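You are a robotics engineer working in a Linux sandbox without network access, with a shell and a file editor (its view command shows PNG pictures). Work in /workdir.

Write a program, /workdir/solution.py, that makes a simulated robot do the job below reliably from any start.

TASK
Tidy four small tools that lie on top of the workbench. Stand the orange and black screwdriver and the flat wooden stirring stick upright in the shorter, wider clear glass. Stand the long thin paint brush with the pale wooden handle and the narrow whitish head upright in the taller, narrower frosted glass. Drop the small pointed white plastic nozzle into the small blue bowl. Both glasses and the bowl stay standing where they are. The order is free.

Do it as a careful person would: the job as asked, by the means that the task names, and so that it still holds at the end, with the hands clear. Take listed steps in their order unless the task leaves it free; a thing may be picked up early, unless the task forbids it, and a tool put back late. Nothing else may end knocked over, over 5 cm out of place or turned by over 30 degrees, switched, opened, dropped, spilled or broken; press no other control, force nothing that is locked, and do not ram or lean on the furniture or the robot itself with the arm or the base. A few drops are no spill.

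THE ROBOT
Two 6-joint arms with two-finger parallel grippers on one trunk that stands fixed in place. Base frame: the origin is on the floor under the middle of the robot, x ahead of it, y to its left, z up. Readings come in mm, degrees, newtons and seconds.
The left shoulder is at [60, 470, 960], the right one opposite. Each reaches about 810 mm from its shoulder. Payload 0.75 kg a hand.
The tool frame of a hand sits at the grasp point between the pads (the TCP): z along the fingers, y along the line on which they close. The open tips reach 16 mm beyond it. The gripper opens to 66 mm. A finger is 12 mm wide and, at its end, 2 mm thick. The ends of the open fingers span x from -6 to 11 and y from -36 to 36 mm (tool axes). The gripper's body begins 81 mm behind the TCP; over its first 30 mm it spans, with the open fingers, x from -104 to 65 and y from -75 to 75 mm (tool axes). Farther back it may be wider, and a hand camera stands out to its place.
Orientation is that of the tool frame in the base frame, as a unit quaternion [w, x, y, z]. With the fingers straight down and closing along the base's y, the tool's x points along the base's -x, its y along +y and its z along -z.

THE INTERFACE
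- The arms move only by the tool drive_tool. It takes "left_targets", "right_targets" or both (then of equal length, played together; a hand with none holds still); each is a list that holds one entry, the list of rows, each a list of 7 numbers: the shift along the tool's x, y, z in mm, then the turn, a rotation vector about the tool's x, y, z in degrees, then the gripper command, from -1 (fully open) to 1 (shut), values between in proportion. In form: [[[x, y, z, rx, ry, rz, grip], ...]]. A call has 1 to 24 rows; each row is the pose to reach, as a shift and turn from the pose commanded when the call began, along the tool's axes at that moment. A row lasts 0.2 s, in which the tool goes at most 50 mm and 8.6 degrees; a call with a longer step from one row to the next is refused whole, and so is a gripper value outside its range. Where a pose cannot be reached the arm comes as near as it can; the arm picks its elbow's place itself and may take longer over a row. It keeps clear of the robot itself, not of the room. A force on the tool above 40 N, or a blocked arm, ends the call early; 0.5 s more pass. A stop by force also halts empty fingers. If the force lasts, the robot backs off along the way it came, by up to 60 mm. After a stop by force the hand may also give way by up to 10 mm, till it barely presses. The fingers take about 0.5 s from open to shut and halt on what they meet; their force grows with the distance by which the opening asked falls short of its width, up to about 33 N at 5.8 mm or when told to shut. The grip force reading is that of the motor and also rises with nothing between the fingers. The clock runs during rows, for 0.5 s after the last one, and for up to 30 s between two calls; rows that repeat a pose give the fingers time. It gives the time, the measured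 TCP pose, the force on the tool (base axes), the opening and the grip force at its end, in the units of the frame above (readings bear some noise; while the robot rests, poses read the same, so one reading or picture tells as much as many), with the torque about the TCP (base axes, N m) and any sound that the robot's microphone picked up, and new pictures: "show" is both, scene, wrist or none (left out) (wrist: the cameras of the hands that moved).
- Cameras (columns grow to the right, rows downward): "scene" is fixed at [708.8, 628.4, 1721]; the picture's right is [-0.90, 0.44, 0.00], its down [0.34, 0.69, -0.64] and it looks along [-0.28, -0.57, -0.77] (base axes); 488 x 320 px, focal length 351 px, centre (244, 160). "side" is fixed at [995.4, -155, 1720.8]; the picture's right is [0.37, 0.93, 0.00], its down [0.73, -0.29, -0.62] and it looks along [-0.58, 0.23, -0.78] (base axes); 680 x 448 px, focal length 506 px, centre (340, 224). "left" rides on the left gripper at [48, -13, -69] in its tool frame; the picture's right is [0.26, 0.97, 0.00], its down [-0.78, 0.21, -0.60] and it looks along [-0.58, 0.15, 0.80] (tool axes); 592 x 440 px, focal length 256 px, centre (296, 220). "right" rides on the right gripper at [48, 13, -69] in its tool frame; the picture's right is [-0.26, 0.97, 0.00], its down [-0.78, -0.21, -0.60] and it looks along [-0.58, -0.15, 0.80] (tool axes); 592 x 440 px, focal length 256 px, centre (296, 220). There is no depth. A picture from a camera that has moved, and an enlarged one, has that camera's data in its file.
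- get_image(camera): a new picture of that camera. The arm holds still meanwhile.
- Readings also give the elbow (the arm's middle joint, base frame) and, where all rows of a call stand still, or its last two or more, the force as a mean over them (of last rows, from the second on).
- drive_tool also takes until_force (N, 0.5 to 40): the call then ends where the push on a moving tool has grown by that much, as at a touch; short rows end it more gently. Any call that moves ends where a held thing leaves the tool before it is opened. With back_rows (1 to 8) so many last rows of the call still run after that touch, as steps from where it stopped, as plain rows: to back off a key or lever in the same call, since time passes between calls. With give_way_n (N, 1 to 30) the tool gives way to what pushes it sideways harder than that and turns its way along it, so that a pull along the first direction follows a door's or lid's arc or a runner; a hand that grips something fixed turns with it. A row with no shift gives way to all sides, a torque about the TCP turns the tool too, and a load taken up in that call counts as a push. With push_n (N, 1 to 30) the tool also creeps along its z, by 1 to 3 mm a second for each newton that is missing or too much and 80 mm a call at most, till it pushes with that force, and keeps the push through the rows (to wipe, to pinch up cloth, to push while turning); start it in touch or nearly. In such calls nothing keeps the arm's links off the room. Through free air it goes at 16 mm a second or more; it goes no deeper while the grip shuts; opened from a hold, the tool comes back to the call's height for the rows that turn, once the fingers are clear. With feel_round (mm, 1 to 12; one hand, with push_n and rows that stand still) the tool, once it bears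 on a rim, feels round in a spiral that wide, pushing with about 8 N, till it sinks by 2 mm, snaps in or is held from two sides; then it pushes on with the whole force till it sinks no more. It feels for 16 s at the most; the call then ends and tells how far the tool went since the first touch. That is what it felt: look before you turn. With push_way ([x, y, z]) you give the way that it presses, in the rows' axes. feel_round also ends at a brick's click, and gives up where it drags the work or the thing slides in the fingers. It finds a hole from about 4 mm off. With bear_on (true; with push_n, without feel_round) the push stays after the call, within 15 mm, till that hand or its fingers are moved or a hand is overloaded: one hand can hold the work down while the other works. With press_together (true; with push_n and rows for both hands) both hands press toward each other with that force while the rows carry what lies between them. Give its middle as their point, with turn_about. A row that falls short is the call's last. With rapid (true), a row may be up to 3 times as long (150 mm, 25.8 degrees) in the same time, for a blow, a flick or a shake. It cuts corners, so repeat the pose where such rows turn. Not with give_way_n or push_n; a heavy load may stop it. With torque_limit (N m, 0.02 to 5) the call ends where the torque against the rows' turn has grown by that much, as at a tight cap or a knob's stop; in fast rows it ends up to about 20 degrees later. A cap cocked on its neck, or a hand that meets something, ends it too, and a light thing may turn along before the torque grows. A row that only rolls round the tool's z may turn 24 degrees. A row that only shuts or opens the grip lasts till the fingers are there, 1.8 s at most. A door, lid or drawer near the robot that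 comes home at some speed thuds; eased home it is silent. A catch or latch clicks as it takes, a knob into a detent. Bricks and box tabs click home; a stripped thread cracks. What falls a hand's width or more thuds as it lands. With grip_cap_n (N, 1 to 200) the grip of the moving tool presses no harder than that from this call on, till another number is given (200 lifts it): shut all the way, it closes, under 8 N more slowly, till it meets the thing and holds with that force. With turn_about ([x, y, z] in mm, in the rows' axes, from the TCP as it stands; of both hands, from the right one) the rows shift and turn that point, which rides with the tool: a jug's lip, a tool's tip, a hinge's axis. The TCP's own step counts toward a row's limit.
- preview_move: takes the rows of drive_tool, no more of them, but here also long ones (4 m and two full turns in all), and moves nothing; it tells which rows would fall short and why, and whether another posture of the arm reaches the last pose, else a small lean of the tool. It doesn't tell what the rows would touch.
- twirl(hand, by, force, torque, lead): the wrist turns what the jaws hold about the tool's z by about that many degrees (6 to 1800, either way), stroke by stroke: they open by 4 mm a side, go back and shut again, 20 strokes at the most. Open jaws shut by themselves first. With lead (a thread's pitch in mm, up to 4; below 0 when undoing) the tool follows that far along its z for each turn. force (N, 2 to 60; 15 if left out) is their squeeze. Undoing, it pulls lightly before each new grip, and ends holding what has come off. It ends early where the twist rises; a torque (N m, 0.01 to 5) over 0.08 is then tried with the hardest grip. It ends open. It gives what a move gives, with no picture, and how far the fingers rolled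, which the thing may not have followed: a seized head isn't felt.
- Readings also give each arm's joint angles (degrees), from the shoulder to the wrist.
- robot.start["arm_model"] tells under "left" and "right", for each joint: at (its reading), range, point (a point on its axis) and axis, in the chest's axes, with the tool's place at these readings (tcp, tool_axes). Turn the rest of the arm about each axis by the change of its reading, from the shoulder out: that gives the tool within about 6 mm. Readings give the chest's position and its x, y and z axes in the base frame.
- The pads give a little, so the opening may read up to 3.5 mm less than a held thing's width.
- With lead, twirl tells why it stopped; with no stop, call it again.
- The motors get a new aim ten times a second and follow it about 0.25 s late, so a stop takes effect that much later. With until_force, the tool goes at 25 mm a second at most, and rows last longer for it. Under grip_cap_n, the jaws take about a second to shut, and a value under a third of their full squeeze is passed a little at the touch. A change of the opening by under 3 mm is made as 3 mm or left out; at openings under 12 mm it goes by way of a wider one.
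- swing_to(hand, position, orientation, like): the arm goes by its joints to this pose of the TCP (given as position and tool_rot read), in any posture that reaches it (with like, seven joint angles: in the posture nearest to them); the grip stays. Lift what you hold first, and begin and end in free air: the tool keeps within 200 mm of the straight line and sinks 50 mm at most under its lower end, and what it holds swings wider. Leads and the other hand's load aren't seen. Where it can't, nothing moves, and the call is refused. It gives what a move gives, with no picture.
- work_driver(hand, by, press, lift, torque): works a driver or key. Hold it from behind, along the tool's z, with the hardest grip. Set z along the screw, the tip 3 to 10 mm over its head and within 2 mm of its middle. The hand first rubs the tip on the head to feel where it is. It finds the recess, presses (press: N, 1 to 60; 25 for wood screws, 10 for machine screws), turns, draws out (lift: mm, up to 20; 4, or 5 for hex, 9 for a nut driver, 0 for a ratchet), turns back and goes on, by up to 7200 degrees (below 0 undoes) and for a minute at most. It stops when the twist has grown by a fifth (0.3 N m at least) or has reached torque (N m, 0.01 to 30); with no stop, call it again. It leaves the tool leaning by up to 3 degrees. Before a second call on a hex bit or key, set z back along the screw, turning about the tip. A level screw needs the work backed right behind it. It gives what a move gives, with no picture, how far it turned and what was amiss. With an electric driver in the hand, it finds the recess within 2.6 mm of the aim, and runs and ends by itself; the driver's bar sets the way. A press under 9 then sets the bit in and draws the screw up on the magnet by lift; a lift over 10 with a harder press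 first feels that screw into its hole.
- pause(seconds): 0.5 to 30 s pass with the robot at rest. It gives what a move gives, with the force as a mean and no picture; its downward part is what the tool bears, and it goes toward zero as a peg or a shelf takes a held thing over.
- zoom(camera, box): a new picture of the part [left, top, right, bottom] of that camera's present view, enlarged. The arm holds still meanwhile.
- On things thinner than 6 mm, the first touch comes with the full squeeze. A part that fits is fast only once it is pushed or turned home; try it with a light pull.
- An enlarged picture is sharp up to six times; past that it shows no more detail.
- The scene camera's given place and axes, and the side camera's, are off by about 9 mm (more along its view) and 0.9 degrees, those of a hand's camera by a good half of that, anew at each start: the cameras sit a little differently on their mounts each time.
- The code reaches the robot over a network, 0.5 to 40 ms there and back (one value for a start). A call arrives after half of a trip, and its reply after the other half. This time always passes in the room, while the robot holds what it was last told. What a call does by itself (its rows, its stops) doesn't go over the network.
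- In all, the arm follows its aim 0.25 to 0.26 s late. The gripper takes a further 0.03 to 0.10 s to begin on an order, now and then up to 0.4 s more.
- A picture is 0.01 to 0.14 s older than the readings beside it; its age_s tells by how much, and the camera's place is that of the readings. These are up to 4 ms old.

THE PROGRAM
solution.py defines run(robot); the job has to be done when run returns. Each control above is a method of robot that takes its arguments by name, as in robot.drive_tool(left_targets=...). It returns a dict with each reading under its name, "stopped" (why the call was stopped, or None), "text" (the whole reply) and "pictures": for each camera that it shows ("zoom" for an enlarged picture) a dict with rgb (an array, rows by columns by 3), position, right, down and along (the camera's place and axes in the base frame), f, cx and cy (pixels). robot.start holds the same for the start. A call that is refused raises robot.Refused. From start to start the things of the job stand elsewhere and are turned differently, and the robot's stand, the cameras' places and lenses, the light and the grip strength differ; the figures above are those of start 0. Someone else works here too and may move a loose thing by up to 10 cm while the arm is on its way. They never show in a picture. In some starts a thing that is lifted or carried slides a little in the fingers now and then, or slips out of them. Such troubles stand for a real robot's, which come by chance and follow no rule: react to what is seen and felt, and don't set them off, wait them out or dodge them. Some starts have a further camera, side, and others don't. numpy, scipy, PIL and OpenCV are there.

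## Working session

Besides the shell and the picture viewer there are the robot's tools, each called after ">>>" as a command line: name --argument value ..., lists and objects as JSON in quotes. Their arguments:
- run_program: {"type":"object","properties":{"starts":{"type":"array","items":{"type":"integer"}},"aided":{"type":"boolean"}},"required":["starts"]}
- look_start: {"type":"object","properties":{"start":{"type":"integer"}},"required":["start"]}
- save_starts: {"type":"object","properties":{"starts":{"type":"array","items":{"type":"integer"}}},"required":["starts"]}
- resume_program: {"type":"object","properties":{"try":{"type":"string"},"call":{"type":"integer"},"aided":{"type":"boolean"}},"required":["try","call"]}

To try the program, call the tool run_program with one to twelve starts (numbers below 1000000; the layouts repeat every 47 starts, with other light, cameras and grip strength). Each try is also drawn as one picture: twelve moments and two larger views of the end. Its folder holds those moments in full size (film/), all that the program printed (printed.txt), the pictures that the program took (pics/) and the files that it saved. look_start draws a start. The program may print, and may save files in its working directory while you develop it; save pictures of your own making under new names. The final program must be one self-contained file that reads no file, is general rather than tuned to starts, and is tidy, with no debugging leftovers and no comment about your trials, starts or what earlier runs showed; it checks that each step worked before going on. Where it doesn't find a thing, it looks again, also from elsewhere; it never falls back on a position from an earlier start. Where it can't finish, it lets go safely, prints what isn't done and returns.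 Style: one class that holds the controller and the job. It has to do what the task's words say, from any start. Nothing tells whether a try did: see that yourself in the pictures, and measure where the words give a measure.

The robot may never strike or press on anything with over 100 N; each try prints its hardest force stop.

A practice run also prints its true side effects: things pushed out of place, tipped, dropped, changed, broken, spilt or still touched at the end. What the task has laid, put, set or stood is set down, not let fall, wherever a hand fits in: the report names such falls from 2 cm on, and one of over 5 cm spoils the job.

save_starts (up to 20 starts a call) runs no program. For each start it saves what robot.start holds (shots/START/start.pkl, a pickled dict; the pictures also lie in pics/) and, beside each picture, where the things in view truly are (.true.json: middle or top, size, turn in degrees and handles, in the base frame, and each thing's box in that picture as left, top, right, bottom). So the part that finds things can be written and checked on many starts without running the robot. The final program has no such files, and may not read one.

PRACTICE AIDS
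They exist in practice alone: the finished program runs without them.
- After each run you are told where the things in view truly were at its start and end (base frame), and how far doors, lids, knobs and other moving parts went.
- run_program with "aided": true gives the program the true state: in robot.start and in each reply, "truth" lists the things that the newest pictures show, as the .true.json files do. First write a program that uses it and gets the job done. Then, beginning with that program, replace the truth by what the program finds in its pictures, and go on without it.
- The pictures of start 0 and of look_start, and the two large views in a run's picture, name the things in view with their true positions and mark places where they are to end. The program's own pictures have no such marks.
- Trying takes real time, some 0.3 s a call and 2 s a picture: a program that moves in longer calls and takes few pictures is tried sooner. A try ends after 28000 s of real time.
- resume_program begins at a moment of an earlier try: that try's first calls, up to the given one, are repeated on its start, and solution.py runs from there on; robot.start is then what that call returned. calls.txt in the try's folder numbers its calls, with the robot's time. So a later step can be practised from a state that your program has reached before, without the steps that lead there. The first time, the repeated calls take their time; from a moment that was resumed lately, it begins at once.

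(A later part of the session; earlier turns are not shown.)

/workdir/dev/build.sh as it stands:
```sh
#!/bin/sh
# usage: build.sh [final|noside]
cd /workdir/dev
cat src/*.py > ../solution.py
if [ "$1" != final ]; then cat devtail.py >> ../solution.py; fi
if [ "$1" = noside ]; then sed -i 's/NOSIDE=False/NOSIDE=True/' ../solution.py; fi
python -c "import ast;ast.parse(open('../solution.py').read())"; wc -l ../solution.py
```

```bash
cd /workdir/dev; cat src/40_planning.py; sed -n 1,230p src/50_control.py
```

```text
# ---------------------------------------------------------------- where a hand may go

HOVER = 90.0  # a hand's distance before it goes for a thing, and after it lets go
GRIPS = {  # opening, places along the thing (the best first), the hand's slants toward its top, rolls about it
    "nozzle": [(40, (11,), (0, -15, 15, -30, 30, -45, 45), (0, -10, 10, -20, 20))],
    "stick": [(48, (175, 155, 195, 220, 245, 140), (10, 0, 20, 30, 40, -15, -30), (0,))],
    "screwdriver": [(28, (121, 133), (20, 10, 0, 30, 40, -10, -20), (0, -10, 10, -20, 20)),
                    (56, (90, 60, 35), (0, 15, -15, -30), (0, -10, 10, -20, 20))],
    "brush": [(44, (142, 136, 150, 165, 185, 240), (20, 10, 0, 30, 40), (0, -15, 15, -30, 30)),
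              (52, (112, 90), (0, 15, 30, -15, -30), (0, -15, 15, -30, 30))],
}
PRESS = {"stick": 3.0, "nozzle": 1.0}  # how far beyond the touch of the bench the fingertips are sent
DETOUR = 25.0  # the cost of laying a tool down elsewhere to grip it anew
SQUEEZE = {"nozzle": 14}  # newtons, for what must not be gripped hard
LEANS = {  # ranges of a thing's lean in its glass (degrees) and of its foot's shift the same way
    "screwdriver": ((1, 4), (5, 7)), "stick": ((-2, 9), (0, 20)), "brush": ((3, 5), (-4, -2))}


def hand_balls(opening):
    """Centres and radii of balls that cover the gripper, in the tool frame."""
    finger = [(0, 1, 10, 6), (0, 4, -1, 9), (-6, 8, -17, 10), (6, 8, -17, 10), (-12, 12, -38, 13), (13, 12, -38, 14),
              (-12, 12, -60, 15), (13, 12, -60, 16)]
    return np.array([(x, side * (opening / 2 + y), z, r) for x, y, z, r in finger for side in (1, -1)]
                    + [(0, y, -89, 25) for y in (-56, -28, 0, 28, 56)]
                    + [(45, 0, -82, 28), (-50, 0, -108, 24), (-86, 0, -118, 38), (-10, 0, -122, 34),
                       (0, 0, -162, 36), (0, 0, -200, 42)])


def arm_balls(arm, q, opening, load=None):
    """Centres (..., n, 3) and radii of balls that cover an arm and what it holds; the fingertips come first."""
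    tool, elbow, wrist = forward(arm, q)
    hand, steps = hand_balls(opening), np.linspace(0.2, 1, 5)[:, None]
    centres = [placed(tool @ arm.error, hand[:, :3]), wrist[..., None, :] + steps * (elbow - wrist)[..., None, :],
               arm.shoulder + steps * (elbow - arm.shoulder)[..., None, :]]
    radii = [hand[:, 3], np.full(10, 45.0)]
    if load:
        shape = SHAPES[load.name]
        along = np.linspace(shape.radii[0], shape.length - shape.radii[-1], int(shape.length / 15))
        centres.append(placed(tool @ arm.error @ load.frame, along[:, None] * UP))
        radii.append(np.interp(along, shape.heights, shape.radii))
    return np.concatenate(centres, -2), np.concatenate(radii)


def clearance(room, centres, radii):
    """The least distance from balls to the things, the other arm and (but for the fingertips) the bench."""
    to_things = np.minimum(room.things.query(centres, distance_upper_bound=110)[0], 110)
    to_arm = np.minimum(room.arm.query(centres, distance_upper_bound=160)[0], 160) - 45
    to_bench = centres[..., 2] - room.height + 40 * (np.arange(len(radii)) < 8)
    return (np.min([to_things, to_arm, to_bench], 0) - radii).min(-1)


def strain(arm, q):
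    """A cost that grows near the joints' limits and with a straight elbow, whose friction reads as a large force."""
    spare = joint_room(arm, q)
    return np.where(spare > 1, (6 / np.maximum(spare, 1)) ** 2 + (np.maximum(56 - q[..., 2], 0) / 10) ** 2, np.inf)


def awkwardness(room, arm, tools, opening, load=None, wanted=8.0):
    """A cost for each tool pose (as it would read) that grows near joint limits and obstacles."""
    q = inverse(arm, tools)
    cost = strain(arm, q)
    reached = np.isfinite(cost)
    if reached.any():
        free = clearance(room, *arm_balls(arm, q[reached], opening, load))
        cost[reached] += np.where(free > 1, (wanted / np.maximum(free, 1)) ** 2, np.inf)
    return cost


def hidden_share(eyes, points, centres, radii):
    """The share of the sight lines from eyes (..., 3) to points that balls (..., n, 3) cut."""
    sight = (points - eyes[..., None, :])[..., None, :]
    to_ball = (centres - eyes[..., None, :])[..., None, :, :]
    share = np.clip((to_ball * sight).sum(-1) / (sight * sight).sum(-1), 0, 1)[..., None]
    return (norm(to_ball - share * sight) < radii).any(-1).mean(-1)


def route(room, arm, goal, opening, load, random):
    """Joint waypoints that bow around obstacles to a goal, and the least clearance on the way."""
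    steps = np.linspace(0, 1, 31)[:, None]
    direct, bows = arm.aim + steps * (goal - arm.aim), np.sin(np.pi * steps * [1, 2, 3])
    scale = np.outer([1, 0.5, 0.25], [12, 16, 16, 20, 20, 25])
    mean, scatter, best = np.zeros((3, 6)), scale, (np.inf, direct, -np.inf)
    for attempt in range(12):
        bends = np.concatenate([mean[None], mean + scatter * random.standard_normal((70, 3, 6))])
        paths = direct + bows @ bends
        free = clearance(room, *arm_balls(arm, paths, opening, load))
        spare = np.minimum(joint_room(arm, paths), 8)
        spare -= np.minimum(spare[:, :1], spare[:, -1:])
        cost = (np.square(np.maximum(45 - free, 0) / 10).mean(1) + np.square(np.maximum(12 - free.min(1), 0)) / 10
                + np.square(np.minimum(spare, 0)).sum(1) / 10 + np.square(bends / scale).sum((1, 2)) / 100)
        order = np.argsort(cost)
        if cost[order[0]] < best[0]:
            best = cost[order[0]], paths[order[0]], free[order[0], 1:].min() - min(free[order[0], 0], 0)
        if best[0] < 0.05 or (attempt >= 5 and best[2] > 15):
            break
        mean, scatter = bends[order[:8]].mean(0), 0.4 * scatter + 0.6 * bends[order[:8]].std(0)
    return best[1][1:], best[2]


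def fingertips(opening):
    return np.array([(x, y, TIP_REACH) for x in (-6, 6) for y in (-opening / 2, opening / 2)])


def grips(name, frame, height, opening, places, slants, rolls):
    """Tool poses in a lying thing's frame that pinch it, and what each costs."""
    place, slant, roll, side = (a.ravel() for a in np.meshgrid(places, slants, rolls, (1, -1)))
    fingers = -heading(roll) * np.cos(np.radians(slant))[:, None] - UP * np.sin(np.radians(slant))[:, None]
    grip = pose(axes(fingers, side[:, None] * UP), place[:, None] * UP)
    sunk = height + (name != "stick") - placed(frame @ grip, fingertips(opening))[..., 2].min(1)
    back = np.maximum(sunk / -(frame @ grip)[:, 2, 2], 0)
    grip, body = backed(grip, back), hand_balls(opening)[16:]
    cost = ((place - GRIPS[name][0][1][0]) / 60) ** 2 + ((slant - slants[0]) / 40) ** 2 + (roll / 30) ** 2
    if name != "nozzle":  # the hand's camera had better look toward the foot
        cost += 1.0 * (side < 0)
    if name != "stick":
        cost += (np.maximum(back - 10, 0) / 2) ** 2
    touching = cKDTree(skin(SHAPES[name])).query(placed(grip, body[:, :3]))[0] < body[:, 3]
    return grip, np.where(touching.any(1), np.inf, cost)


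def beside(name, frame, points):
    """How far points lie outside a round thing's side."""
    local = placed(np.linalg.inv(frame), points)
    return norm(local[..., :2]) - np.interp(local[..., 2], SHAPES[name].heights, SHAPES[name].radii)


def rests(name, random, sharing):
    """Frames, relative to its glass or bowl, in which a thing may be let go, and what each costs.

    sharing gives the frames of the tools that are in there already."""
    shape, home, count = SHAPES[name], HOMES[name], 15000 if name == "nozzle" else 5000
    way, spin = heading(random.uniform(0, 360, count)), random.normal(size=(count, 3))
    if name == "nozzle":
        slope, over = random.uniform(-1.5, 1.5, count), random.uniform(9, 24, count)
        axis, aside = unit(way + np.outer(slope, UP)), random.normal(0, 9, (count, 3)) * [1, 1, 0]
        lowest = np.minimum(-shape.radii[0], shape.length * axis[:, 2] - shape.radii[-1])
        frames = pose(axes(axis, spin), aside - 22 * axis * [1, 1, 0] + np.outer(FLOORS[home] + over - lowest, UP))
        return frames, (slope / 1.2) ** 2 + (over / 18) ** 2 + (norm(aside) / 25) ** 2
    lean, shift = (random.uniform(*limits, (count, 1)) for limits in LEANS[name])
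    across = way * random.choice([-1, 1], (count, 1)) + 0.25 * spin if shape.flat else spin
    frames = pose(axes(UP + way * np.tan(np.radians(lean)), across), UP * (FLOORS[home] + 1) + way * shift)
    cost = np.zeros(count)
    if name == "screwdriver":  # it leaves the robot's side of the glass to the stick
        cost += 1 - way[:, 0]
    if shape.flat:
        edges = placed(frames, np.array([(x, y, z) for x in (-2.5, 2.5) for y in (-12, 0, 12) for z in (0, 40, 80)]))
        cost += (np.maximum(beside(home, np.eye(4), edges).max(1) + WALL + 7, 0) / 3.5) ** 2
        for other, frame in sharing.items():
            cost += np.square(np.maximum(7 - beside(other, frame, edges), 0) / 5).reshape(count, -1, 3).max(1).mean(1)
    best = np.argsort(cost)[:600 if shape.flat else 2000]
    return frames[best], cost[best]


def raised(name, frames, share=1.0):
    """A thing's frames on the way from its rest (share 0) to where it is clear above its glass or bowl (1)."""
    rise = share * (SHAPES[HOMES[name]].length - FLOORS[HOMES[name]] + 38)
    return shifted(frames, rise * (UP if name == "nozzle" else frames[..., :3, 2]))


def leaving(name, tools):
    """Where a hand goes when it has let go: up out of the bowl, or back from an upright thing."""
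    return raised(name, tools) if name == "nozzle" else backed(tools, HOVER)


def is_inside(name, frame, home):
    """Whether a tool lies in the bowl, or stands upright on the floor of its glass."""
    if name == "nozzle":
        middle = middle_of(name, frame) - home[:3, 3]
        return norm(middle[:2]) < 45 and middle[2] < 40
    foot = frame[:3, 3] - home[:3, 3]
    return norm(foot[:2]) < 30 and foot[2] < FLOORS[HOMES[name]] + 20 and frame[2, 2] > 0.8


# ---------------------------------------------------------------- the controller and the job

PARKED = {"left": (250.0, 470.0, 1200.0), "right": (250.0, -470.0, 1200.0)}
SURVEY = {"left": [(480, 330), (560, 230), (520, 60)], "right": [(480, -200), (580, -100), (520, 60)]}
EXPECTED = {"screwdriver": 0.33, "brush": 0.33, "stick": 0.33, "nozzle": 0.45, "clear glass": 0.3, "frosted glass": 0.3,
            "bowl": 0.45}  # the least quality of a fit that counts where the thing is expected
CERTAIN = {"screwdriver": 0.24, "brush": 0.27, "stick": 0.31, "nozzle": 0.54, "clear glass": 0.17,
           "frosted glass": 0.17, "bowl": 0.25}  # the least certainty of one elsewhere on the bench
GOOD = {"screwdriver": 0.45, "brush": 0.5, "stick": 0.58, "nozzle": 0.66}  # a quality that calls for no more search
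HELD = 0.39  # the least quality of a fit in a hand
# Shares of the way down still to go at which a held thing is measured, each with its tolerance.
GLASS_STATIONS, BOWL_STATIONS = ((1, 6), (0.79, 2.5), (0.5, 4), (0.12, 3)), ((1, 6), (0.3, 6))
ROUNDS = 20  # of taking stock and putting one tool away
STOCK = ("bowl", "frosted glass", "clear glass", "brush", "screwdriver", "stick", "nozzle")  # in the order sought
RIVALS = {"clear glass": "frosted glass", "frosted glass": "clear glass"}


class Setback(Exception):
    """A step did not work; the job takes stock and goes on from what it finds."""


class Tidier:
    def __init__(self, robot):
        self.robot, self.state = robot, dict(robot.start)
        self.random = np.random.default_rng(0)
        self.cameras = {name: view_of(name, picture) for name, picture in robot.start["pictures"].items()}
        self.fixed = [name for name in self.cameras if name not in HANDS]
        self.arms = {}
        for hand in HANDS:
            arm = arm_from_model(self.state["arm_model"][hand], np.array(self.state["chest position"]))
            arm.command, arm.aim = self.tool(hand), self.joints(hand)
            arm.way, arm.trim, arm.opening = np.zeros(6), np.zeros(6), FULL_OPENING
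            arm.load = arm.way_out = None
            arm.mount = arm.given_mount = np.linalg.inv(arm.command) @ self.cameras[hand].given
            arm.error = arm.camera_error = np.eye(4)  # the true tool pose in the frame of the one that is read
            self.arms[hand] = arm
        self.height, self.area, self.map = BENCH_HEIGHT, WORK_AREA, None
        self.things, self.clutter = {}, np.zeros((0, 3))  # where each thing was last seen; points of all else
        self.found, self.done = set(), set()  # what the last look showed at all, and showed put away
        self.handled, self.delivered = set(), set()  # what has been gripped, and let go in its glass or bowl
        self.attempts = dict.fromkeys(HOMES, 0)

    # ------------------------------------------------------------ moving

    def tool(self, hand):
        """The tool pose as the motors read it."""
        w, x, y, z = self.state[hand + "_tool_rot"]
        return pose(Rotation.from_quat([x, y, z, w]).as_matrix(), self.state[hand + "_position"])

    def joints(self, hand):
        return np.array(self.state[hand + "_joint angles"])[JOINTS]

    def width(self, hand):
        return self.state[hand + "_gripper_width"]

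    def drive(self, hand, poses, **options):
        """Commands these tool poses, one a row."""
        arm, rows = self.arms[hand], []
        for target in poses:
            last = rows[-1] if rows else arm.command
            count = int(np.max(np.array(gap(last, target)) / [48, 8.2])) + 1
            rows.extend(between(last, target, np.arange(1, count + 1) / count))
        grip = 1 - 2 * arm.opening / FULL_OPENING
        for part in np.array_split(np.array(rows), -(-len(rows) // 24)):
            steps = np.linalg.inv(arm.command) @ part
            table = np.column_stack([steps[:, :3, 3], turn_of(steps[:, :3, :3]), np.full(len(part), grip)])
            self.state.update(self.robot.drive_tool(**{hand + "_targets": [table.tolist()]}, **options))
            if self.state["stopped"]:
                arm.command, arm.aim, arm.trim = self.tool(hand), self.joints(hand), np.zeros(6)
                raise Setback(f"the {hand} hand was stopped: {self.state['stopped']}")
            arm.command = part[-1]

    def grip(self, hand, opening, **options):
        arm = self.arms[hand]
        arm.opening = min(opening, FULL_OPENING)
        self.drive(hand, [arm.command] * 3, **options)

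    def follow(self, hand, waypoints, speed):
        """Moves through joint waypoints, leading each joint by its friction."""
        arm, commands = self.arms[hand], []
        for q in eased(np.array([arm.aim, *waypoints]), arm, speed):
            arm.way = np.where(np.abs(q - arm.aim) > 0.08, np.sign(q - arm.aim), arm.way)
            arm.aim = q
            commands.append(q + arm.trim + friction_lead(arm, q, arm.way))
        self.drive(hand, forward(arm, np.array(commands))[0])
        if np.abs(self.joints(hand) - arm.aim).max() > 15:
            arm.aim = self.joints(hand)
            raise Setback(f"the {hand} arm did not follow its way")

    def settle(self, hand, tolerance=2.0, rounds=4):
        """Trims the command until the readings show the pose aimed at."""
        arm = self.arms[hand]
        for _ in range(rounds):
            distance, angle = gap(self.tool(hand), forward(arm, arm.aim)[0])
            if distance < tolerance and angle < tolerance / 2:
                return
            miss = np.clip(arm.aim - self.joints(hand), -2, 2)
            miss[np.abs(miss) < 0.12] = 0
            arm.trim = np.clip(arm.trim + np.where(miss * arm.way < 0, 0.5, 0.9) * miss, -3, 3)
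            arm.way = np.where(miss != 0, np.sign(miss), arm.way)
            self.drive(hand, [forward(arm, arm.aim + arm.trim + friction_lead(arm, arm.aim, arm.way))[0]])

    def glide(self, hand, tool, speed=15):
        """Moves straight to a tool pose, as it would read."""
        arm = self.arms[hand]
        waypoints = inverse(arm, between(forward(arm, arm.aim)[0], tool, np.linspace(0, 1, 7)))
        if joint_room(arm, waypoints).min() < -5 or np.abs(np.diff(waypoints, axis=0)).max() > 40:
            raise Setback(f"the {hand} hand cannot go straight on")
        self.follow(hand, waypoints[1:], speed)

    def travel(self, hand, tool):
        """Moves around all obstacles to a tool pose, as it would read."""
        arm = self.arms[hand]
        goal, room = inverse(arm, tool), self.room(hand)
        if joint_room(arm, goal) < -5:
            raise Setback(f"the {hand} hand cannot reach its goal")
        if np.abs(goal - arm.aim).max() < 0.5:
            return
        for _ in range(3):
            waypoints, free = route(room, arm, goal, self.width(hand), arm.load, self.random)
            if free > 4:
                arm.trim = np.zeros(6)
                return self.follow(hand, waypoints, 30 if arm.load else 42)
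        raise Setback(f"the {hand} hand finds no free way")

    def park(self):
        for hand in sorted(HANDS, key=lambda hand: -self.tool(hand)[0, 3]):
            self.travel(hand, pose(axes(-UP, -heading(0.0)), PARKED[hand]))
            if self.arms[hand].opening < FULL_OPENING:
                self.grip(hand, FULL_OPENING)

    def room(self, hand, without=(), other_at=None):
        """What a hand has to keep clear of."""
        other = self.arms[other_hand(hand)]
        held = [arm.load.name for arm in self.arms.values() if arm.load]
        points = [self.skin_of(name) for name in self.things if name not in [*without, *held]]
        q = other.aim[None] if other_at is None else np.vstack([other.aim, other_at])
        return Record(things=cKDTree(np.concatenate([self.clutter, *points])), height=self.height,
                      arm=cKDTree(arm_balls(other, q, FULL_OPENING, other.load)[0].reshape(-1, 3)))

    def skin_of(self, name):
        return placed(self.things[name], skin(SHAPES[name]))

    # ------------------------------------------------------------ looking

    def enlarged(self, whole, points, pixel_size=1.0):
        """A view of these points at about pixel_size mm a pixel, stitched from enlarged pictures."""
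        pixels, depth = project(whole, points)
        size = np.array(whole.rgb.shape[1::-1])
        low, high = np.maximum(pixels.min(0) - 8, 0), np.minimum(pixels.max(0) + 8, size)
        if depth.min() < 20 or np.any(high - low < 4):
            return []
        times = int(np.clip(round(depth.mean() / whole.f / pixel_size), 1, 6))
        tile = size / times
        count = np.ceil((high - low) / tile - 0.08).clip(1, times).astype(int)
        span = count * np.floor(tile)
        first = np.round(np.clip((low + high - span) / 2, 0, size - span))
        tiles = []
        for index in np.ndindex(*count):
            corner = np.minimum(first + index * np.floor(tile), np.floor(size - tile))
            reply = self.robot.zoom(camera=whole.name, box=[*corner.tolist(), *(corner + tile).tolist()])
            tiles.append(view_of(whole.name, reply["pictures"]["zoom"], whole.frame))
        return [stitch(tiles)]

    def fixed_views(self, points, pixel_size=1.0):
        return [view for name in self.fixed for view in self.enlarged(self.cameras[name], points, pixel_size)]

    def hand_view(self, hand):
        """A new picture from a hand's camera, posed by what is known of that arm's error."""
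        arm = self.arms[hand]
        view = view_of(hand, self.robot.get_image(camera=hand)["pictures"][hand])
        view.tool = view.given @ np.linalg.inv(arm.given_mount)
        view.frame = view.tool @ arm.camera_error @ arm.mount
        return view

    def learn_error(self, view):
        arm = self.arms[view.name]
        arm.error = arm.camera_error = np.linalg.inv(view.tool) @ view.frame @ np.linalg.inv(arm.mount)

    def aligned_views(self, hand):
        """A hand's new view, if the bench's grain tells where it was taken from."""
        if (self.tool(hand) @ self.arms[hand].mount)[2, 2] > -0.2:
            return []
        view = self.hand_view(hand)
        if align(view, self.map, self.height) < 14:
            return []
        self.learn_error(view)
        return [view]

    def watch(self, hand, points, other_at=None, least_distance=280):
        """Takes a hand to where its camera sees these points, out of the other arm's and the cameras' way."""
        arm, middle, count = self.arms[hand], points.mean(0), 5000
        outward = np.degrees(np.arctan2(*(middle - arm.shoulder)[1::-1]))
        way, slant = outward + self.random.normal(0, 30, count), np.radians(self.random.uniform(25, 74, (count, 1)))
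        along = heading(way) * np.sin(slant) - UP * np.cos(slant)
        distance = self.random.uniform(least_distance, 700, count)
        right = heading(way + 90 + self.random.normal(0, 15, count))
        eyes = middle - distance[:, None] * along
        tools = pose(axes(along, right), eyes) @ np.linalg.inv(arm.error @ arm.mount)
        cost = awkwardness(self.room(hand, other_at=other_at), arm, tools, FULL_OPENING, wanted=35)
        cost += (np.maximum(slant[:, 0] - 1, 0) / 0.25) ** 2
        cost += ((distance - 340) / 250) ** 2 + (np.maximum(self.height + 200 - tools[:, 2, 3], 0) / 40) ** 2
        tools, eyes, cost = (a[np.argsort(cost)[:150]] for a in (tools, eyes, cost))
        if not np.isfinite(cost[0]):
            raise Setback(f"the {hand} hand finds no place to look from")
        other = self.arms[other_hand(hand)]
        own = arm_balls(arm, np.nan_to_num(inverse(arm, tools)), FULL_OPENING)
        cost += 3 * hidden_share(eyes, points, own[0][:, :12], own[1][:12])
        cost += 4 * hidden_share(eyes, points, *arm_balls(other, other.aim if other_at is None else other_at[0], 30))
        for name in self.fixed:
            eye = self.cameras[name].frame[:3, 3]
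            cost += 2 * hidden_share(eye, points, *own)
            cost += (unit((eyes - middle) * [1, 1, 0]) @ unit((eye - middle) * [1, 1, 0])) ** 2 / len(self.fixed)
        self.travel(hand, tools[np.argmin(cost)])

    def look_down(self, hand, spot):
        """Points a hand's camera at a spot of the bench from high above."""
        arm, target = self.arms[hand], np.array([*spot, self.height])
        outward = unit((target - arm.shoulder) * [1, 1, 0])
        rotation = axes(0.15 * outward - UP, -outward)
        self.travel(hand, pose(rotation, target - 320 * rotation @ unit([-0.65, 0, 0.75])))

    def area_points(self):
        return np.array([(x, y, self.height + z) for x in (220, 800) for y in (-320, 520) for z in (0, 100)])

    def survey(self):
        """Looks the bench over with all cameras, and brings their views into one frame."""
        self.park()
```

```bash
cd /workdir/dev; sed -n 230,690p src/50_control.py
```

```text
        self.park()
        fixed = sorted(self.fixed_views(self.area_points()), key=lambda view: -view.f)
        taken = []
        for hand in HANDS:
            for spot in SURVEY[hand]:
                self.look_down(hand, spot)
                taken.append(self.hand_view(hand))
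            self.park()
            arm = self.arms[hand]
            mount = measured_mount([view for view in taken if view.name == hand], arm.given_mount)
            arm.mount = arm.mount if mount is None else mount
        views = fixed[:1]
        for view in 2 * (fixed[1:] + taken):
            if not any(view is known for known in views):
                if align(view, merge([top_view(known, self.height) for known in views]), self.height):
                    views.append(view)
        for view in taken:
            view.given = view.tool @ self.arms[view.name].mount
        for _ in range(2):
            self.height = adjust(views, self.height)
        self.map = merge([top_view(view, self.height) for view in views])
        for view in views:
            if view.name in HANDS:
                self.learn_error(view)
            else:
                self.cameras[view.name].frame = view.frame
        self.fixed = [view.name for view in views if view.name not in HANDS]
        self.area = bench_area(views, self.height)
        return views

    def is_other_thing(self, name, fit, views):
        """Whether a fit lies on a thing already found, or is better explained by the other glass."""
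        if name in RIVALS and refine(views, SHAPES[RIVALS[name]], fit.frame, STANDING).score > fit.score:
            return True
        middle = middle_of(name, fit.frame)
        if name == "nozzle" and np.any(norm(self.clutter[:, :2] - middle[:2]) < 10):
            return True
        return any(norm(self.skin_of(other) - middle).min() < 10 for other in self.found & set(HOMES))

    def fit_in_place(self, name, views):
        shape = SHAPES[name]
        spread = STANDING if name in FLOORS else (1.5, 0.2, 0, 0.3, 3, 10) if shape.flat else (3, 1.5, 0, 1.5, 3, 5)
        return refine(views, shape, self.things[name], spread)

    def find_inside(self, name, views, least_quality):
        """Whether a tool is seen in its glass or bowl."""
        shape, home, frame = SHAPES[name], self.things[HOMES[name]], self.things[name]
        fit = refine(views, shape, frame, (2, 2, 6 * shape.flat, 3, 3, 2))
        if fit.quality < GOOD[name] and name != "nozzle":
            fit = max(fit, search_around(views, shape, frame, (7, 7, 20 * shape.flat, 8, 8, 3), 60), key=merit)
        if fit.quality < GOOD[name] - 0.05 or not is_inside(name, fit.frame, home):
            fit = max(fit, search_inside(views, name, home), key=merit)
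        if fit.quality < least_quality or not is_inside(name, fit.frame, home):
            return False
        self.things[name] = fit.frame
        return True

    def find_on_bench(self, name, views):
        """Whether a thing is seen where it was, or else near there, or else anywhere on the bench."""
        if name in self.things and name not in self.handled:
            fit = self.fit_in_place(name, views)
            if fit.quality > EXPECTED[name] + 0.1 * (name in HOMES) and max(gap(fit.frame, self.things[name])) < 5:
                self.things[name] = fit.frame
                return True
        areas = [self.area] + [WORK_AREA] * (name != "stick")  # the bench's edge would pass for a stick
        if name in self.things:
            near = middle_of(name, self.things[name])[:2, None] + [-200, 200]
            areas.insert(0, np.clip(near, self.area[:, :1], self.area[:, 1:]))
        for area in areas:
            for fit in search(views, name, self.height, area):
                if certainty(views, SHAPES[name], fit) > CERTAIN[name] and not self.is_other_thing(name, fit, views):
                    self.things[name] = fit.frame
                    return True
        return False

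    def find(self, name, views):
        """Looks for a thing in these views, first where it was left, and notes where it is."""
        self.found.discard(name)
        self.done.discard(name)
        may_be_inside = name in self.handled and HOMES[name] in self.found
        delivered = may_be_inside and name in self.delivered
        if not (delivered and self.find_inside(name, views, EXPECTED[name]) or self.find_on_bench(name, views)
                or may_be_inside and not delivered and self.find_inside(name, views, GOOD[name] - 0.1)):
            return False
        self.found.add(name)
        if name in HOMES and HOMES[name] in self.found and is_inside(name, self.things[name], self.things[HOMES[name]]):
            self.done.add(name)
        return True

    def overview(self):
        """Views of the whole bench from the fixed cameras and from both hands."""
        self.park()
        views = self.fixed_views(self.area_points())
        for hand in HANDS:
            self.watch(hand, ring(np.array([*SURVEY[hand][1], self.height + 40]), 100), least_distance=380)
            views += self.aligned_views(hand)
        return views

    def take_stock(self):
        """Finds every thing anew; for what is missed, the hands look again from elsewhere."""
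        first, unknown = self.map is None, set(STOCK) - set(self.things)
        views = self.survey() if first else self.overview()
        self.found = set()
        missing = [name for name in STOCK if not self.find(name, views)]
        likely = [HOMES[name] if name in self.handled else name for name in missing] + missing
        spots = [self.things[name][:2, 3] for name in likely if name in self.things] + SURVEY["left"] + SURVEY["right"]
        for spot in spots[:8]:
            if not missing:
                break
            print("looking again for", ", ".join(missing))
            for hand in HANDS:
                with suppress(Setback):
                    self.watch(hand, ring(np.array([*spot, self.height + 30]), 40))
                    views = views + self.aligned_views(hand)
            missing = [name for name in missing if not self.find(name, views)]
        if first:
            known = np.concatenate([np.zeros((1, 3))] + [self.skin_of(name) for name in self.things])
            self.clutter = clutter(views, self.height, self.area, known)
        else:
            for name in unknown & self.found:  # it has passed for clutter so far
                self.clutter = self.clutter[cKDTree(self.skin_of(name)[:, :2]).query(self.clutter[:, :2])[0] > 12]
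        self.park()

    def has_moved(self, name, views):
        """Fits a thing near where it was; True if that place shows and the thing is no longer just there."""
        frame, fit = self.things[name], self.fit_in_place(name, views)
        if SHAPES[name].glass and 0.2 < fit.quality < EXPECTED[name] and gap(frame, fit.frame)[0] < 2:
            return False
        if fit.quality < EXPECTED[name] + 0.07 * (name in HOMES):
            return fit.seen > 0.7
        self.things[name] = fit.frame
        return max(gap(frame, fit.frame)) > 10

    def held(self, hand):
        """The frame of what a hand holds."""
        arm = self.arms[hand]
        return self.tool(hand) @ arm.error @ arm.load.frame

    def tool_for(self, hand, frames, load=None):
        """The tool poses, as they would read, that bring what a hand holds to these frames."""
        arm = self.arms[hand]
        return frames @ np.linalg.inv(arm.error @ (load or arm.load).frame)

    def refit_load(self, hand, views):
        """Measures how a thing lies in the hand; False if it has slid far there or does not show clearly."""
        arm = self.arms[hand]
        load, tool = arm.load, self.tool(hand) @ arm.error
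        fit = fit_held(views, load.name, tool, load.frame, 0 if any(view.name == hand for view in views) else 15)
        distance, angle = gap(self.held(hand), fit.frame)
        if fit.quality < HELD:
            return load.name == "nozzle" or (fit.quality > 0.28 and distance < 6 and angle < 3)
        load.frame = squared(np.linalg.inv(tool) @ fit.frame)
        arm.error = np.linalg.inv(self.tool(hand)) @ fit.frame @ np.linalg.inv(load.frame)
        return distance < 35 and angle < 10

    # ------------------------------------------------------------ planning

    def rests_of(self, name):
        """Frames in which a tool may be let go in its glass or bowl, and what each costs."""
        home = shifted(np.eye(4), self.things[HOMES[name]][:3, 3])
        sharing = {other: np.linalg.inv(home) @ self.things[other] for other in self.inside(HOMES[name])}
        frames, cost = rests(name, self.random, sharing)
        tops = placed(frames, UP[None] * SHAPES[name].length)[:, 0, :2] + home[:2, 3]
        for other in set(self.things) - self.done - {name, HOMES[name], "bowl", "nozzle"}:
            cost += (50 / (cKDTree(self.skin_of(other)[:, :2]).query(tops)[0] + 30)) ** 2
        return home @ frames, cost

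    def inside(self, home):
        return [name for name in self.done if HOMES[name] == home]

    def placing(self, hand, load, rooms, rests):
        """The cost of the best of these rests for what a hand holds, and that rest."""
        arm, name, opening = self.arms[hand], load.name, load.opening
        tools = self.tool_for(hand, rests[0], load)
        left = np.argsort(rests[1] + strain(arm, inverse(arm, tools)))[:600]
        frames, tools = rests[0][left], tools[left]
        above = self.tool_for(hand, raised(name, frames), load)
        cost = rests[1][left] + awkwardness(rooms[0], arm, tools, opening)
        for room, poses, carried in ((rooms[0], above, load), (rooms[0], (tools + above) / 2, None),
                                     (rooms[1], (tools + above) / 2, load), (rooms[0], leaving(name, tools), None)):
            left = np.isfinite(cost)
            cost[left] += 0.5 * awkwardness(room, arm, poses[left], opening, carried, wanted=12)
        left = np.argsort(cost)[:40]
        frames, cost, q = frames[left], cost[left], np.nan_to_num(inverse(arm, above[left]))
        lower_end = self.things[HOMES[name]][:3, 3] + np.outer([0.5, 1, 1.4], UP * SHAPES[HOMES[name]].length)
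        for camera in self.fixed:
            cost += 0.7 * hidden_share(self.cameras[camera].frame[:3, 3], lower_end, *arm_balls(arm, q, opening))
        return cost.min(), frames[np.argmin(cost)]

    def rooms(self, hand, name):
        """What a hand must keep clear of, and what the thing in it must."""
        return self.room(hand, [name]), self.room(hand, [name, HOMES[name], *self.inside(HOMES[name])])

    def plan(self, name):
        """The hand and grip with which a tool is best picked up and put away, or None."""
        shape, rests, best = SHAPES[name], self.rests_of(name), Record(cost=np.inf)
        frames = [self.things[name]] + shape.flat * [self.things[name] @ pose(np.diag([1, -1, -1]), UP * shape.length)]
        for kind, hand, frame in product(GRIPS[name], HANDS, frames):
            arm, rooms, opening = self.arms[hand], self.rooms(hand, name), kind[0]
            choices, costs = grips(name, frame, self.height, *kind)
            tools = frame @ choices @ np.linalg.inv(arm.error)
            for distance, width in ((0, opening), (35, FULL_OPENING), (HOVER, FULL_OPENING)):
                costs += awkwardness(rooms[0], arm, backed(tools, distance), width) * (1 if distance == 0 else 0.4)
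            for i in np.argsort(costs)[:25]:
                if costs[i] >= best.cost:
                    break
                load = Record(name=name, frame=np.linalg.inv(choices[i]), opening=opening)
                lifting = awkwardness(rooms[0], arm, backed(tools[i], [45, HOVER]), opening, load).mean()
                cost = costs[i] + 0.3 * lifting + min(self.placing(hand, load, rooms, rests)[0], DETOUR)
                if cost < best.cost:
                    best = Record(cost=cost, name=name, hand=hand, frame=frame, grip=choices[i], opening=opening)
        return best if np.isfinite(best.cost) else None

    def is_pinned(self, name):
        """Whether another tool lies across this one."""
        own = self.skin_of(name)
        for other in self.found & set(HOMES) - self.done - {name}:
            points = self.skin_of(other)
            distance, index = cKDTree(own[:, :2]).query(points[:, :2])
            if np.any(distance < 5) and np.mean(points[distance < 5, 2] - own[index[distance < 5], 2]) > 0:
                return True
        return False

    def next_plan(self):
        """A plan for the first tool, in the order of HOMES, that lies free and can be put away with ease."""
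        plans = []
        for name in HOMES:
            if name not in self.done and {name, HOMES[name]} <= self.found:
                plan = self.plan(name)
                if plan:
                    plan.cost += 7 * self.attempts[name] + 60 * self.is_pinned(name)
                    plan.cost += 45 * (name == "stick" and "screwdriver" not in self.done)
                    if plan.cost < 12:
                        return plan
                    plans.append(plan)
        return min(plans, key=lambda plan: plan.cost, default=None)

    # ------------------------------------------------------------ the job

    def holds(self, hand):
        load = self.arms[hand].load
        return load is not None and self.width(hand) > 0.5 * load.width

    def pick(self, plan):
        """Steers a hand onto a tool by its camera, pinches the tool and lifts it."""
        name, hand, arm = plan.name, plan.hand, self.arms[plan.hand]
        self.things[name] = plan.frame
        self.attempts[name] += 1

        def goal(distance):
            return backed(self.things[name] @ plan.grip, distance) @ np.linalg.inv(arm.error)

        self.travel(hand, goal(HOVER))
        arm.way_out = goal(HOVER)
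        spot = goal(0)[:3, 3]
        near = [other for other in self.found - self.done if norm(self.skin_of(other) - spot).min() < 200]
        for distance, watched in ((HOVER, near), (35, [name])):
            self.glide(hand, goal(distance))
            for _ in range(3):
                self.settle(hand)
                views = self.aligned_views(hand)
                views += self.fixed_views(np.concatenate([self.skin_of(other) for other in watched]), 1.2)
                for other in watched:
                    if self.has_moved(other, views):
                        raise Setback(f"the {other} has been moved")
                if distance == HOVER or max(np.array(gap(self.tool(hand), goal(distance))) / [4, 1.5]) < 1:
                    break
                self.glide(hand, goal(distance))
        self.grip(hand, plan.opening)
        press = PRESS.get(name, 0)
        self.glide(hand, goal(-press), 10)
        self.settle(hand, tolerance=max(2, press + 1.5), rounds=2)
        if gap(self.tool(hand), goal(0))[0] > 9:
            raise Setback(f"the {hand} hand does not get down to the {name}")
        self.grip(hand, 0, grip_cap_n=SQUEEZE.get(name, 200))
        shape = SHAPES[name]
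        width = 2 * np.interp(plan.grip[2, 3], shape.heights, shape.radii)
        if not max(width - 8, 1.5) < self.width(hand) < width + 6:
            raise Setback(f"the {hand} hand missed the {name}")
        self.handled.add(name)
        self.delivered.discard(name)
        in_hand = squared(np.linalg.inv(plan.grip))
        arm.load = Record(name=name, frame=in_hand, opening=plan.opening, width=self.width(hand))
        self.glide(hand, goal(HOVER))
        arm.way_out = None
        self.check_hold(hand)
        self.refit_load(hand, self.aligned_views(hand) + self.fixed_views(self.load_points(hand)))

    def load_points(self, hand):
        return placed(self.held(hand), skin(SHAPES[self.arms[hand].load.name]))

    def check_hold(self, hand):
        if not self.holds(hand):
            raise Setback(f"the {self.arms[hand].load.name} has slipped out of the {hand} hand")

    def find_home(self, hand):
        """Looks from several places for the glass or bowl of what a hand holds."""
        home, watcher = HOMES[self.arms[hand].load.name], other_hand(hand)
        print(f"the {home} is not where it was")
        self.back_out(hand)
        views = self.fixed_views(self.area_points())
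        for spot in middle_of(home, self.things[home]) + 100 * heading(np.array([0.0, 120, 240])):
            with suppress(Setback):
                self.watch(watcher, ring(spot, 60), least_distance=380)
                views += self.aligned_views(watcher)
        if not self.find(home, views):
            raise Setback(f"the {home} is not to be seen")
        for other in self.inside(home):
            self.find(other, views)

    def observe(self, hand, with_load):
        """Measures the home of what a hand holds, and that thing; False if one of them is not as expected."""
        self.check_hold(hand)
        home = HOMES[self.arms[hand].load.name]
        own = self.aligned_views(hand) if with_load else []
        points = np.concatenate([self.skin_of(home)] + with_load * [self.load_points(hand)])
        views = self.fixed_views(points)
        views += [view for whole in self.aligned_views(other_hand(hand)) for view in self.enlarged(whole, points, 0.8)]
        if self.has_moved(home, views):
            self.find_home(hand)
            return False
        return not with_load or self.refit_load(hand, own + views)

    def lower(self, hand, rest):
        """Lowers a held thing to its rest, steering by the cameras; False if that has to be planned anew."""
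        arm, name = self.arms[hand], self.arms[hand].load.name
        rest = np.linalg.inv(self.things[HOMES[name]]) @ rest

        def goal(share):
            return self.tool_for(hand, raised(name, self.things[HOMES[name]] @ rest, share))

        for share, tolerance in BOWL_STATIONS if name == "nozzle" else GLASS_STATIONS:
            for _ in range(4):
                if joint_room(arm, inverse(arm, np.array([goal(share), goal(0)]))).min() < 0:
                    return False
                self.glide(hand, goal(share))
                self.settle(hand, rounds=3)
                arm.way_out = goal(1)
                if share < 1 and (self.tool(hand) - goal(share))[2, 3] > (5 if share > 0.3 else 9):
                    print(f"the {name} meets something on its way down")
                    return False
                if not self.observe(hand, True):
                    return False
                miss = norm((self.held(hand) - raised(name, self.things[HOMES[name]] @ rest, share))[:2, 3])
                if share < 1 and miss > 3.5 * tolerance:
                    print(f"the {name} is off its way down")
                    return False
                if miss < tolerance:
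                    break
        self.glide(hand, goal(0), 8)
        self.settle(hand, rounds=2)
        self.check_hold(hand)
        return True

    def bring_over(self, hand, rest):
        """Carries a held tool over its rest, with the other hand watching; False if its home has been moved."""
        arm, name = self.arms[hand], self.arms[hand].load.name
        above, tool = self.tool_for(hand, np.array([raised(name, rest), rest]))
        postures = inverse(arm, np.array([above, tool, leaving(name, tool)]))
        sights = self.things[HOMES[name]][:3, 3] + np.outer([0.2, 0.7, 1.2, 1.7], UP * SHAPES[HOMES[name]].length)
        with suppress(Setback):
            self.watch(other_hand(hand), sights, postures)
        if not self.observe(hand, False):
            return False
        self.travel(hand, above)
        return True

    def put(self, hand):
        """Sets a held tool into its glass or bowl and lets go."""
        arm, name = self.arms[hand], self.arms[hand].load.name
        for _ in range(6):
            self.back_out(hand)
            cost, rest = self.placing(hand, arm.load, self.rooms(hand, name), self.rests_of(name))
            if cost > 2 * DETOUR:
                break
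            try:
                if self.bring_over(hand, rest) and self.lower(hand, rest):
                    self.delivered.add(name)
                    return self.let_go(hand, leaving(name, forward(arm, arm.aim)[0]))
            except Setback as setback:
                if not self.holds(hand):
                    raise
                print(setback)
        raise Setback(f"the {hand} hand finds no way to put the {name} away")

    def let_go(self, hand, way_out):
        arm = self.arms[hand]
        if self.holds(hand):
            self.things[arm.load.name] = self.held(hand)
        opening, arm.load, arm.way_out = arm.load.opening, None, way_out
        self.grip(hand, opening, grip_cap_n=200)
        self.back_out(hand)

    def back_out(self, hand):
        """Returns a hand from among the things to free air."""
        arm = self.arms[hand]
        way_out, arm.way_out, arm.trim = arm.way_out, None, np.clip(arm.trim, -1, 1)
        for _ in range(0 if way_out is None else 3):
            with suppress(Setback):
                return self.glide(hand, way_out)

    def lay_down(self, hand):
        """Lays a held tool on a free part of the bench, as flat as the grip allows."""
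        arm, room, count = self.arms[hand], self.room(hand), 8000
        name, opening = arm.load.name, arm.load.opening
        spots = self.random.uniform(self.area[:, 0] + 80, [620, 300], (count, 2))
        tools = pose(axes(self.random.normal(0, 0.4, (count, 3)) - UP, self.random.normal(size=(count, 3))),
                     np.column_stack([spots, np.zeros(count)]))
        points = np.vstack([placed(arm.load.frame, skin(SHAPES[name])[::5]), fingertips(opening)])
        tools[:, 2, 3] = self.height + 2 - placed(tools, points)[..., 2].min(1)
        middles, tools = middle_of(name, tools @ arm.load.frame), tools @ np.linalg.inv(arm.error)
        cost = ((middles[:, 2] - self.height) / 10) ** 2 + np.where(within(self.area, middles, 90), 0, np.inf)
        for home in self.found & set(FLOORS):
            cost += (np.maximum(190 - norm((middles - self.things[home][:3, 3])[:, :2]), 0) / 40) ** 2
        cost += awkwardness(room, arm, tools, opening) + awkwardness(room, arm, backed(tools, HOVER), opening, arm.load)
        cost += awkwardness(room, arm, shifted(tools, 25 * UP), opening, arm.load, wanted=25)
        if not np.isfinite(cost.min()):
            raise Setback(f"the {hand} hand finds no place for the {name}")
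        tool = tools[np.argmin(cost)]
        self.travel(hand, backed(tool, HOVER))
        self.glide(hand, tool, 10)
        self.let_go(hand, backed(tool, HOVER))

    def free_hands(self):
        """Leaves both hands empty and in free air, whatever a setback has interrupted."""
        for hand, arm in self.arms.items():
            if self.holds(hand):
                self.back_out(hand)
                self.lay_down(hand)
            elif arm.load:
                self.let_go(hand, backed(self.tool(hand), 60))
            elif arm.way_out is not None:
                self.grip(hand, max(arm.opening, self.width(hand) + 15, 40), grip_cap_n=200)
                self.back_out(hand)

    def run(self):
        idle = 0
        for _ in range(ROUNDS):
            try:
                self.free_hands()
                self.take_stock()
                plan = self.next_plan()
                idle = 0 if plan else idle + 1
                if len(self.done) == len(HOMES) or idle > 2:
                    break
                if plan:
                    self.pick(plan)
                    self.put(plan.hand)
            except (Setback, self.robot.Refused) as setback:
                print(setback)
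        with suppress(Setback, self.robot.Refused):
            self.free_hands()
            self.park()
        for name in HOMES:
            print(f"the {name} is in the {HOMES[name]}" if name in self.done else f"not done: the {name}")


def run(robot):
    Tidier(robot).run()
```

```bash
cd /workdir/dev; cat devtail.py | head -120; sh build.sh
```

```text
# ================================================================ DEV recorder
import pickle, time, traceback, os
TN={'screwdriver':'cross screwdriver','brush':'sash brush','stick':'stirring stick','nozzle':'cartridge nozzle','clear glass':'drinking glass','frosted glass':'frosted glass','bowl':'small bowl'}
np.set_printoptions(precision=1,suppress=True,linewidth=200)
class Dev:
    log=open('dev.log','w'); csv=open('force.txt','w'); calls=0; truth={}; me=None; n=0; t=0; depth=0
    NOSIDE=False; kept=set()
def say(*a): print(f'[{Dev.calls} t{Dev.t:.0f} c{time.process_time():.0f}]',*a,file=Dev.log,flush=True)
_print=print
def print(*a,**k):
    if 'file' not in k: say('>>>',*a)
    _print(*a,**k)
class Spy:
    def __init__(s,r):
        s.r=r; s.start=dict(r.start); s.Refused=r.Refused; s.note(r.start)
        if Dev.NOSIDE: s.start['pictures']={k:v for k,v in s.start['pictures'].items() if k!='side'}
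    def note(s,o):
        for t in o.get('truth') or []: Dev.truth[t['name']]=t
        Dev.t=o.get('t',Dev.t)
    def __getattr__(s,n):
        def f(**k):
            Dev.calls+=1; o=getattr(s.r,n)(**k); s.note(o)
            if n=='drive_tool':
                h='left' if 'left_targets' in k else 'right'; _print(Dev.calls,h,*o[h+'_joint angles'],*o[h+'_force'],int(bool(o['stopped'])),file=Dev.csv,flush=True)
            return o
        return f
def tr(name):
    t=Dev.truth.get(TN[name]); return f"true {t['centre']} tilt {t['tilt']} z {t['foot_top_z']}" if t else ''
def mid(name,F): return (F[:3,3]+F[:3,2]*SHAPES[name].length/2)
def er(name,F):
    t=Dev.truth.get(TN[name]); return (mid(name,F)-t['centre']).round(0) if t else ''
def shot(tag,views,items):
    ims=[]
    for v in views[:6]:
        P=[pixels_of(v,facing(SHAPES[k],F[None],v.frame[:3,3]),SHAPES[k].outline.reshape(-1,3))[0] for k,F in items]
        px=np.concatenate(P); lo,hi=px.min(0),px.max(0); c=(lo+hi)/2; s=360/(max(hi-lo)*1.3+20)
        M=np.array([[s,0,180-s*c[0]],[0,s,180-s*c[1]]],float); im=cv2.warpAffine(v.rgb.clip(0,255).astype(np.uint8),M,(360,360),flags=cv2.INTER_AREA)
        for p in px@M[:,:2].T+M[:,2]:
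            if 0<=p.min() and p.max()<359: im[int(p[1]+.5),int(p[0]+.5)]=(255,0,255)
        ims.append(im)
    Dev.n+=1
    if ims: cv2.imwrite(f'v{Dev.n:03d}_{tag}.jpg',np.hstack(ims)[...,::-1],[1,92])
    return Dev.n
def keep(tag,obj):
    def clean(o):
        if isinstance(o,list): return [clean(x) for x in o]
        if isinstance(o,Record) and hasattr(o,'rgb'): return Record(**{**vars(o),'cache':{}})
        return o
    pickle.dump({k:clean(v) for k,v in obj.items()},open(f'k{Dev.n:03d}_{tag}.pkl','wb'))
_refine=refine; FITS=[]
def refine(*a,**k):
    f=_refine(*a,**k); FITS.append(f); return f
def fits(): return ' '.join(f'q{f.quality:.2f}/s{f.seen:.1f}' for f in FITS[-6:])
def wrap(name):
    def deco(after):
        old=getattr(Tidier,name)
        def new(self,*a,**k): return after(self,lambda: old(self,*a,**k),*a,**k)
        setattr(Tidier,name,new)
    return deco
@wrap('find')
def _(s,go,name,views):
    FITS.clear(); r=go(); n=''
    if not r or name in s.done: n=shot('find_'+name[:5],views,[(name,s.things[name])] if name in s.things else [(name,FITS[0].frame)] if FITS else [])
    if not r or (name in s.handled and name not in Dev.kept): keep('find',dict(views=views,name=name,things=s.things,height=s.height,area=s.area,truth=Dev.truth)); Dev.kept.add(name) if name in s.done else 0
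    say('find',name,r,'done' if name in s.done else '',n,fits(),'err '+str(er(name,s.things[name])) if r else '','tilt %.0f'%np.degrees(np.arccos(s.things[name][2,2])) if r else '',tr(name)); return r
@wrap('has_moved')
def _(s,go,name,views):
    FITS.clear(); F=s.things[name]; r=go(); n=shot('moved_'+name[:5],views,[(name,FITS[-1].frame)]) if r or name in HOMES else ''
    if r: keep('moved',dict(views=views,name=name,frame=F))
    say('  has_moved',name,r,n,fits(),mid(name,FITS[-1].frame)-mid(name,F),len(views)); return r
@wrap('refit_load')
def _(s,go,hand,views):
    FITS.clear(); L=s.arms[hand].load; F=s.held(hand); pv=np.linalg.inv(L.frame)[2,3]
    try: r=None; r=go(); return r
    finally:
        W=s.held(hand); n=shot('load',views,[(L.name,W)]); keep('load',dict(views=views,name=L.name,frame=F,pivot=pv,truth=Dev.truth))
        d=np.linalg.inv(F)@W
        say('  load',r,n,''.join(v.name[1] for v in views),'q',' '.join('%.2f'%f.quality for f in FITS[:1]+sorted(FITS[1:],key=merit)[-1:]),'d',d[:3,3].round(0),turn_of(d[:3,:3]).round(0),'foot',(W[:3,3]-s.things[HOMES[L.name]][:3,3]).round(0),'err',er(L.name,W),'w%.1f'%s.width(hand))
@wrap('aligned_views')
def _(s,go,hand):
    r=go(); E=s.arms[hand].error; say('  align',hand,bool(r),'err',turn_of(E[:3,:3]),E[:3,3]); return r
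@wrap('plan')
def _(s,go,name):
    r=go()
    say('plan',name,(r.hand,round(r.cost,1),'at',r.grip[:3,3],'z',r.grip[:3,2].round(2).tolist(),'x',r.grip[:3,0].round(1).tolist(),s.is_pinned(name)) if r else None); return r
@wrap('settle')
def _(s,go,hand,**k):
    c=Dev.calls; T0=s.tool(hand); go(); a=s.arms[hand]; T=s.tool(hand); G=forward(a,a.aim)[0]
    say('  settle',hand,Dev.calls-c,T0[:3,3]-G[:3,3],T[:3,3]-G[:3,3],'%.1f'%gap(T,G)[1],'F',np.array(s.state[hand+'_force']),'trim',a.trim)
@wrap('travel')
def _(s,go,hand,tool):
    c=Dev.calls; go()
    if Dev.calls>c: say('  travel',hand,tool[:3,3],'q',s.arms[hand].aim,'free %.0f'%Dev.free)
_route=route
def route(*a):
    r=_route(*a); Dev.free=r[1]; return r
@wrap('grip')
def _(s,go,hand,opening,**k):
    go(); a=s.arms[hand]; say('  grip',hand,opening,'->',s.width(hand),s.state[hand+'_finger_force'],'tcp',(s.tool(hand)@a.error)[:3,3])
@wrap('pick')
def _(s,go,plan): say('PICK',plan.name); go()
@wrap('put')
def _(s,go,hand): say('PUT'); go()
@wrap('survey')
def _(s,go):
    r=go(); say('survey',len(r),s.height,s.fixed,[(a.mount-a.given_mount)[:3,3] for a in s.arms.values()]); keep('survey',dict(views=r,height=s.height)); return r
def run(robot):
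    try: Tidier(Spy(robot)).run()
    except BaseException: say(traceback.format_exc()); raise
    finally: say('END')
1759 ../solution.py
```

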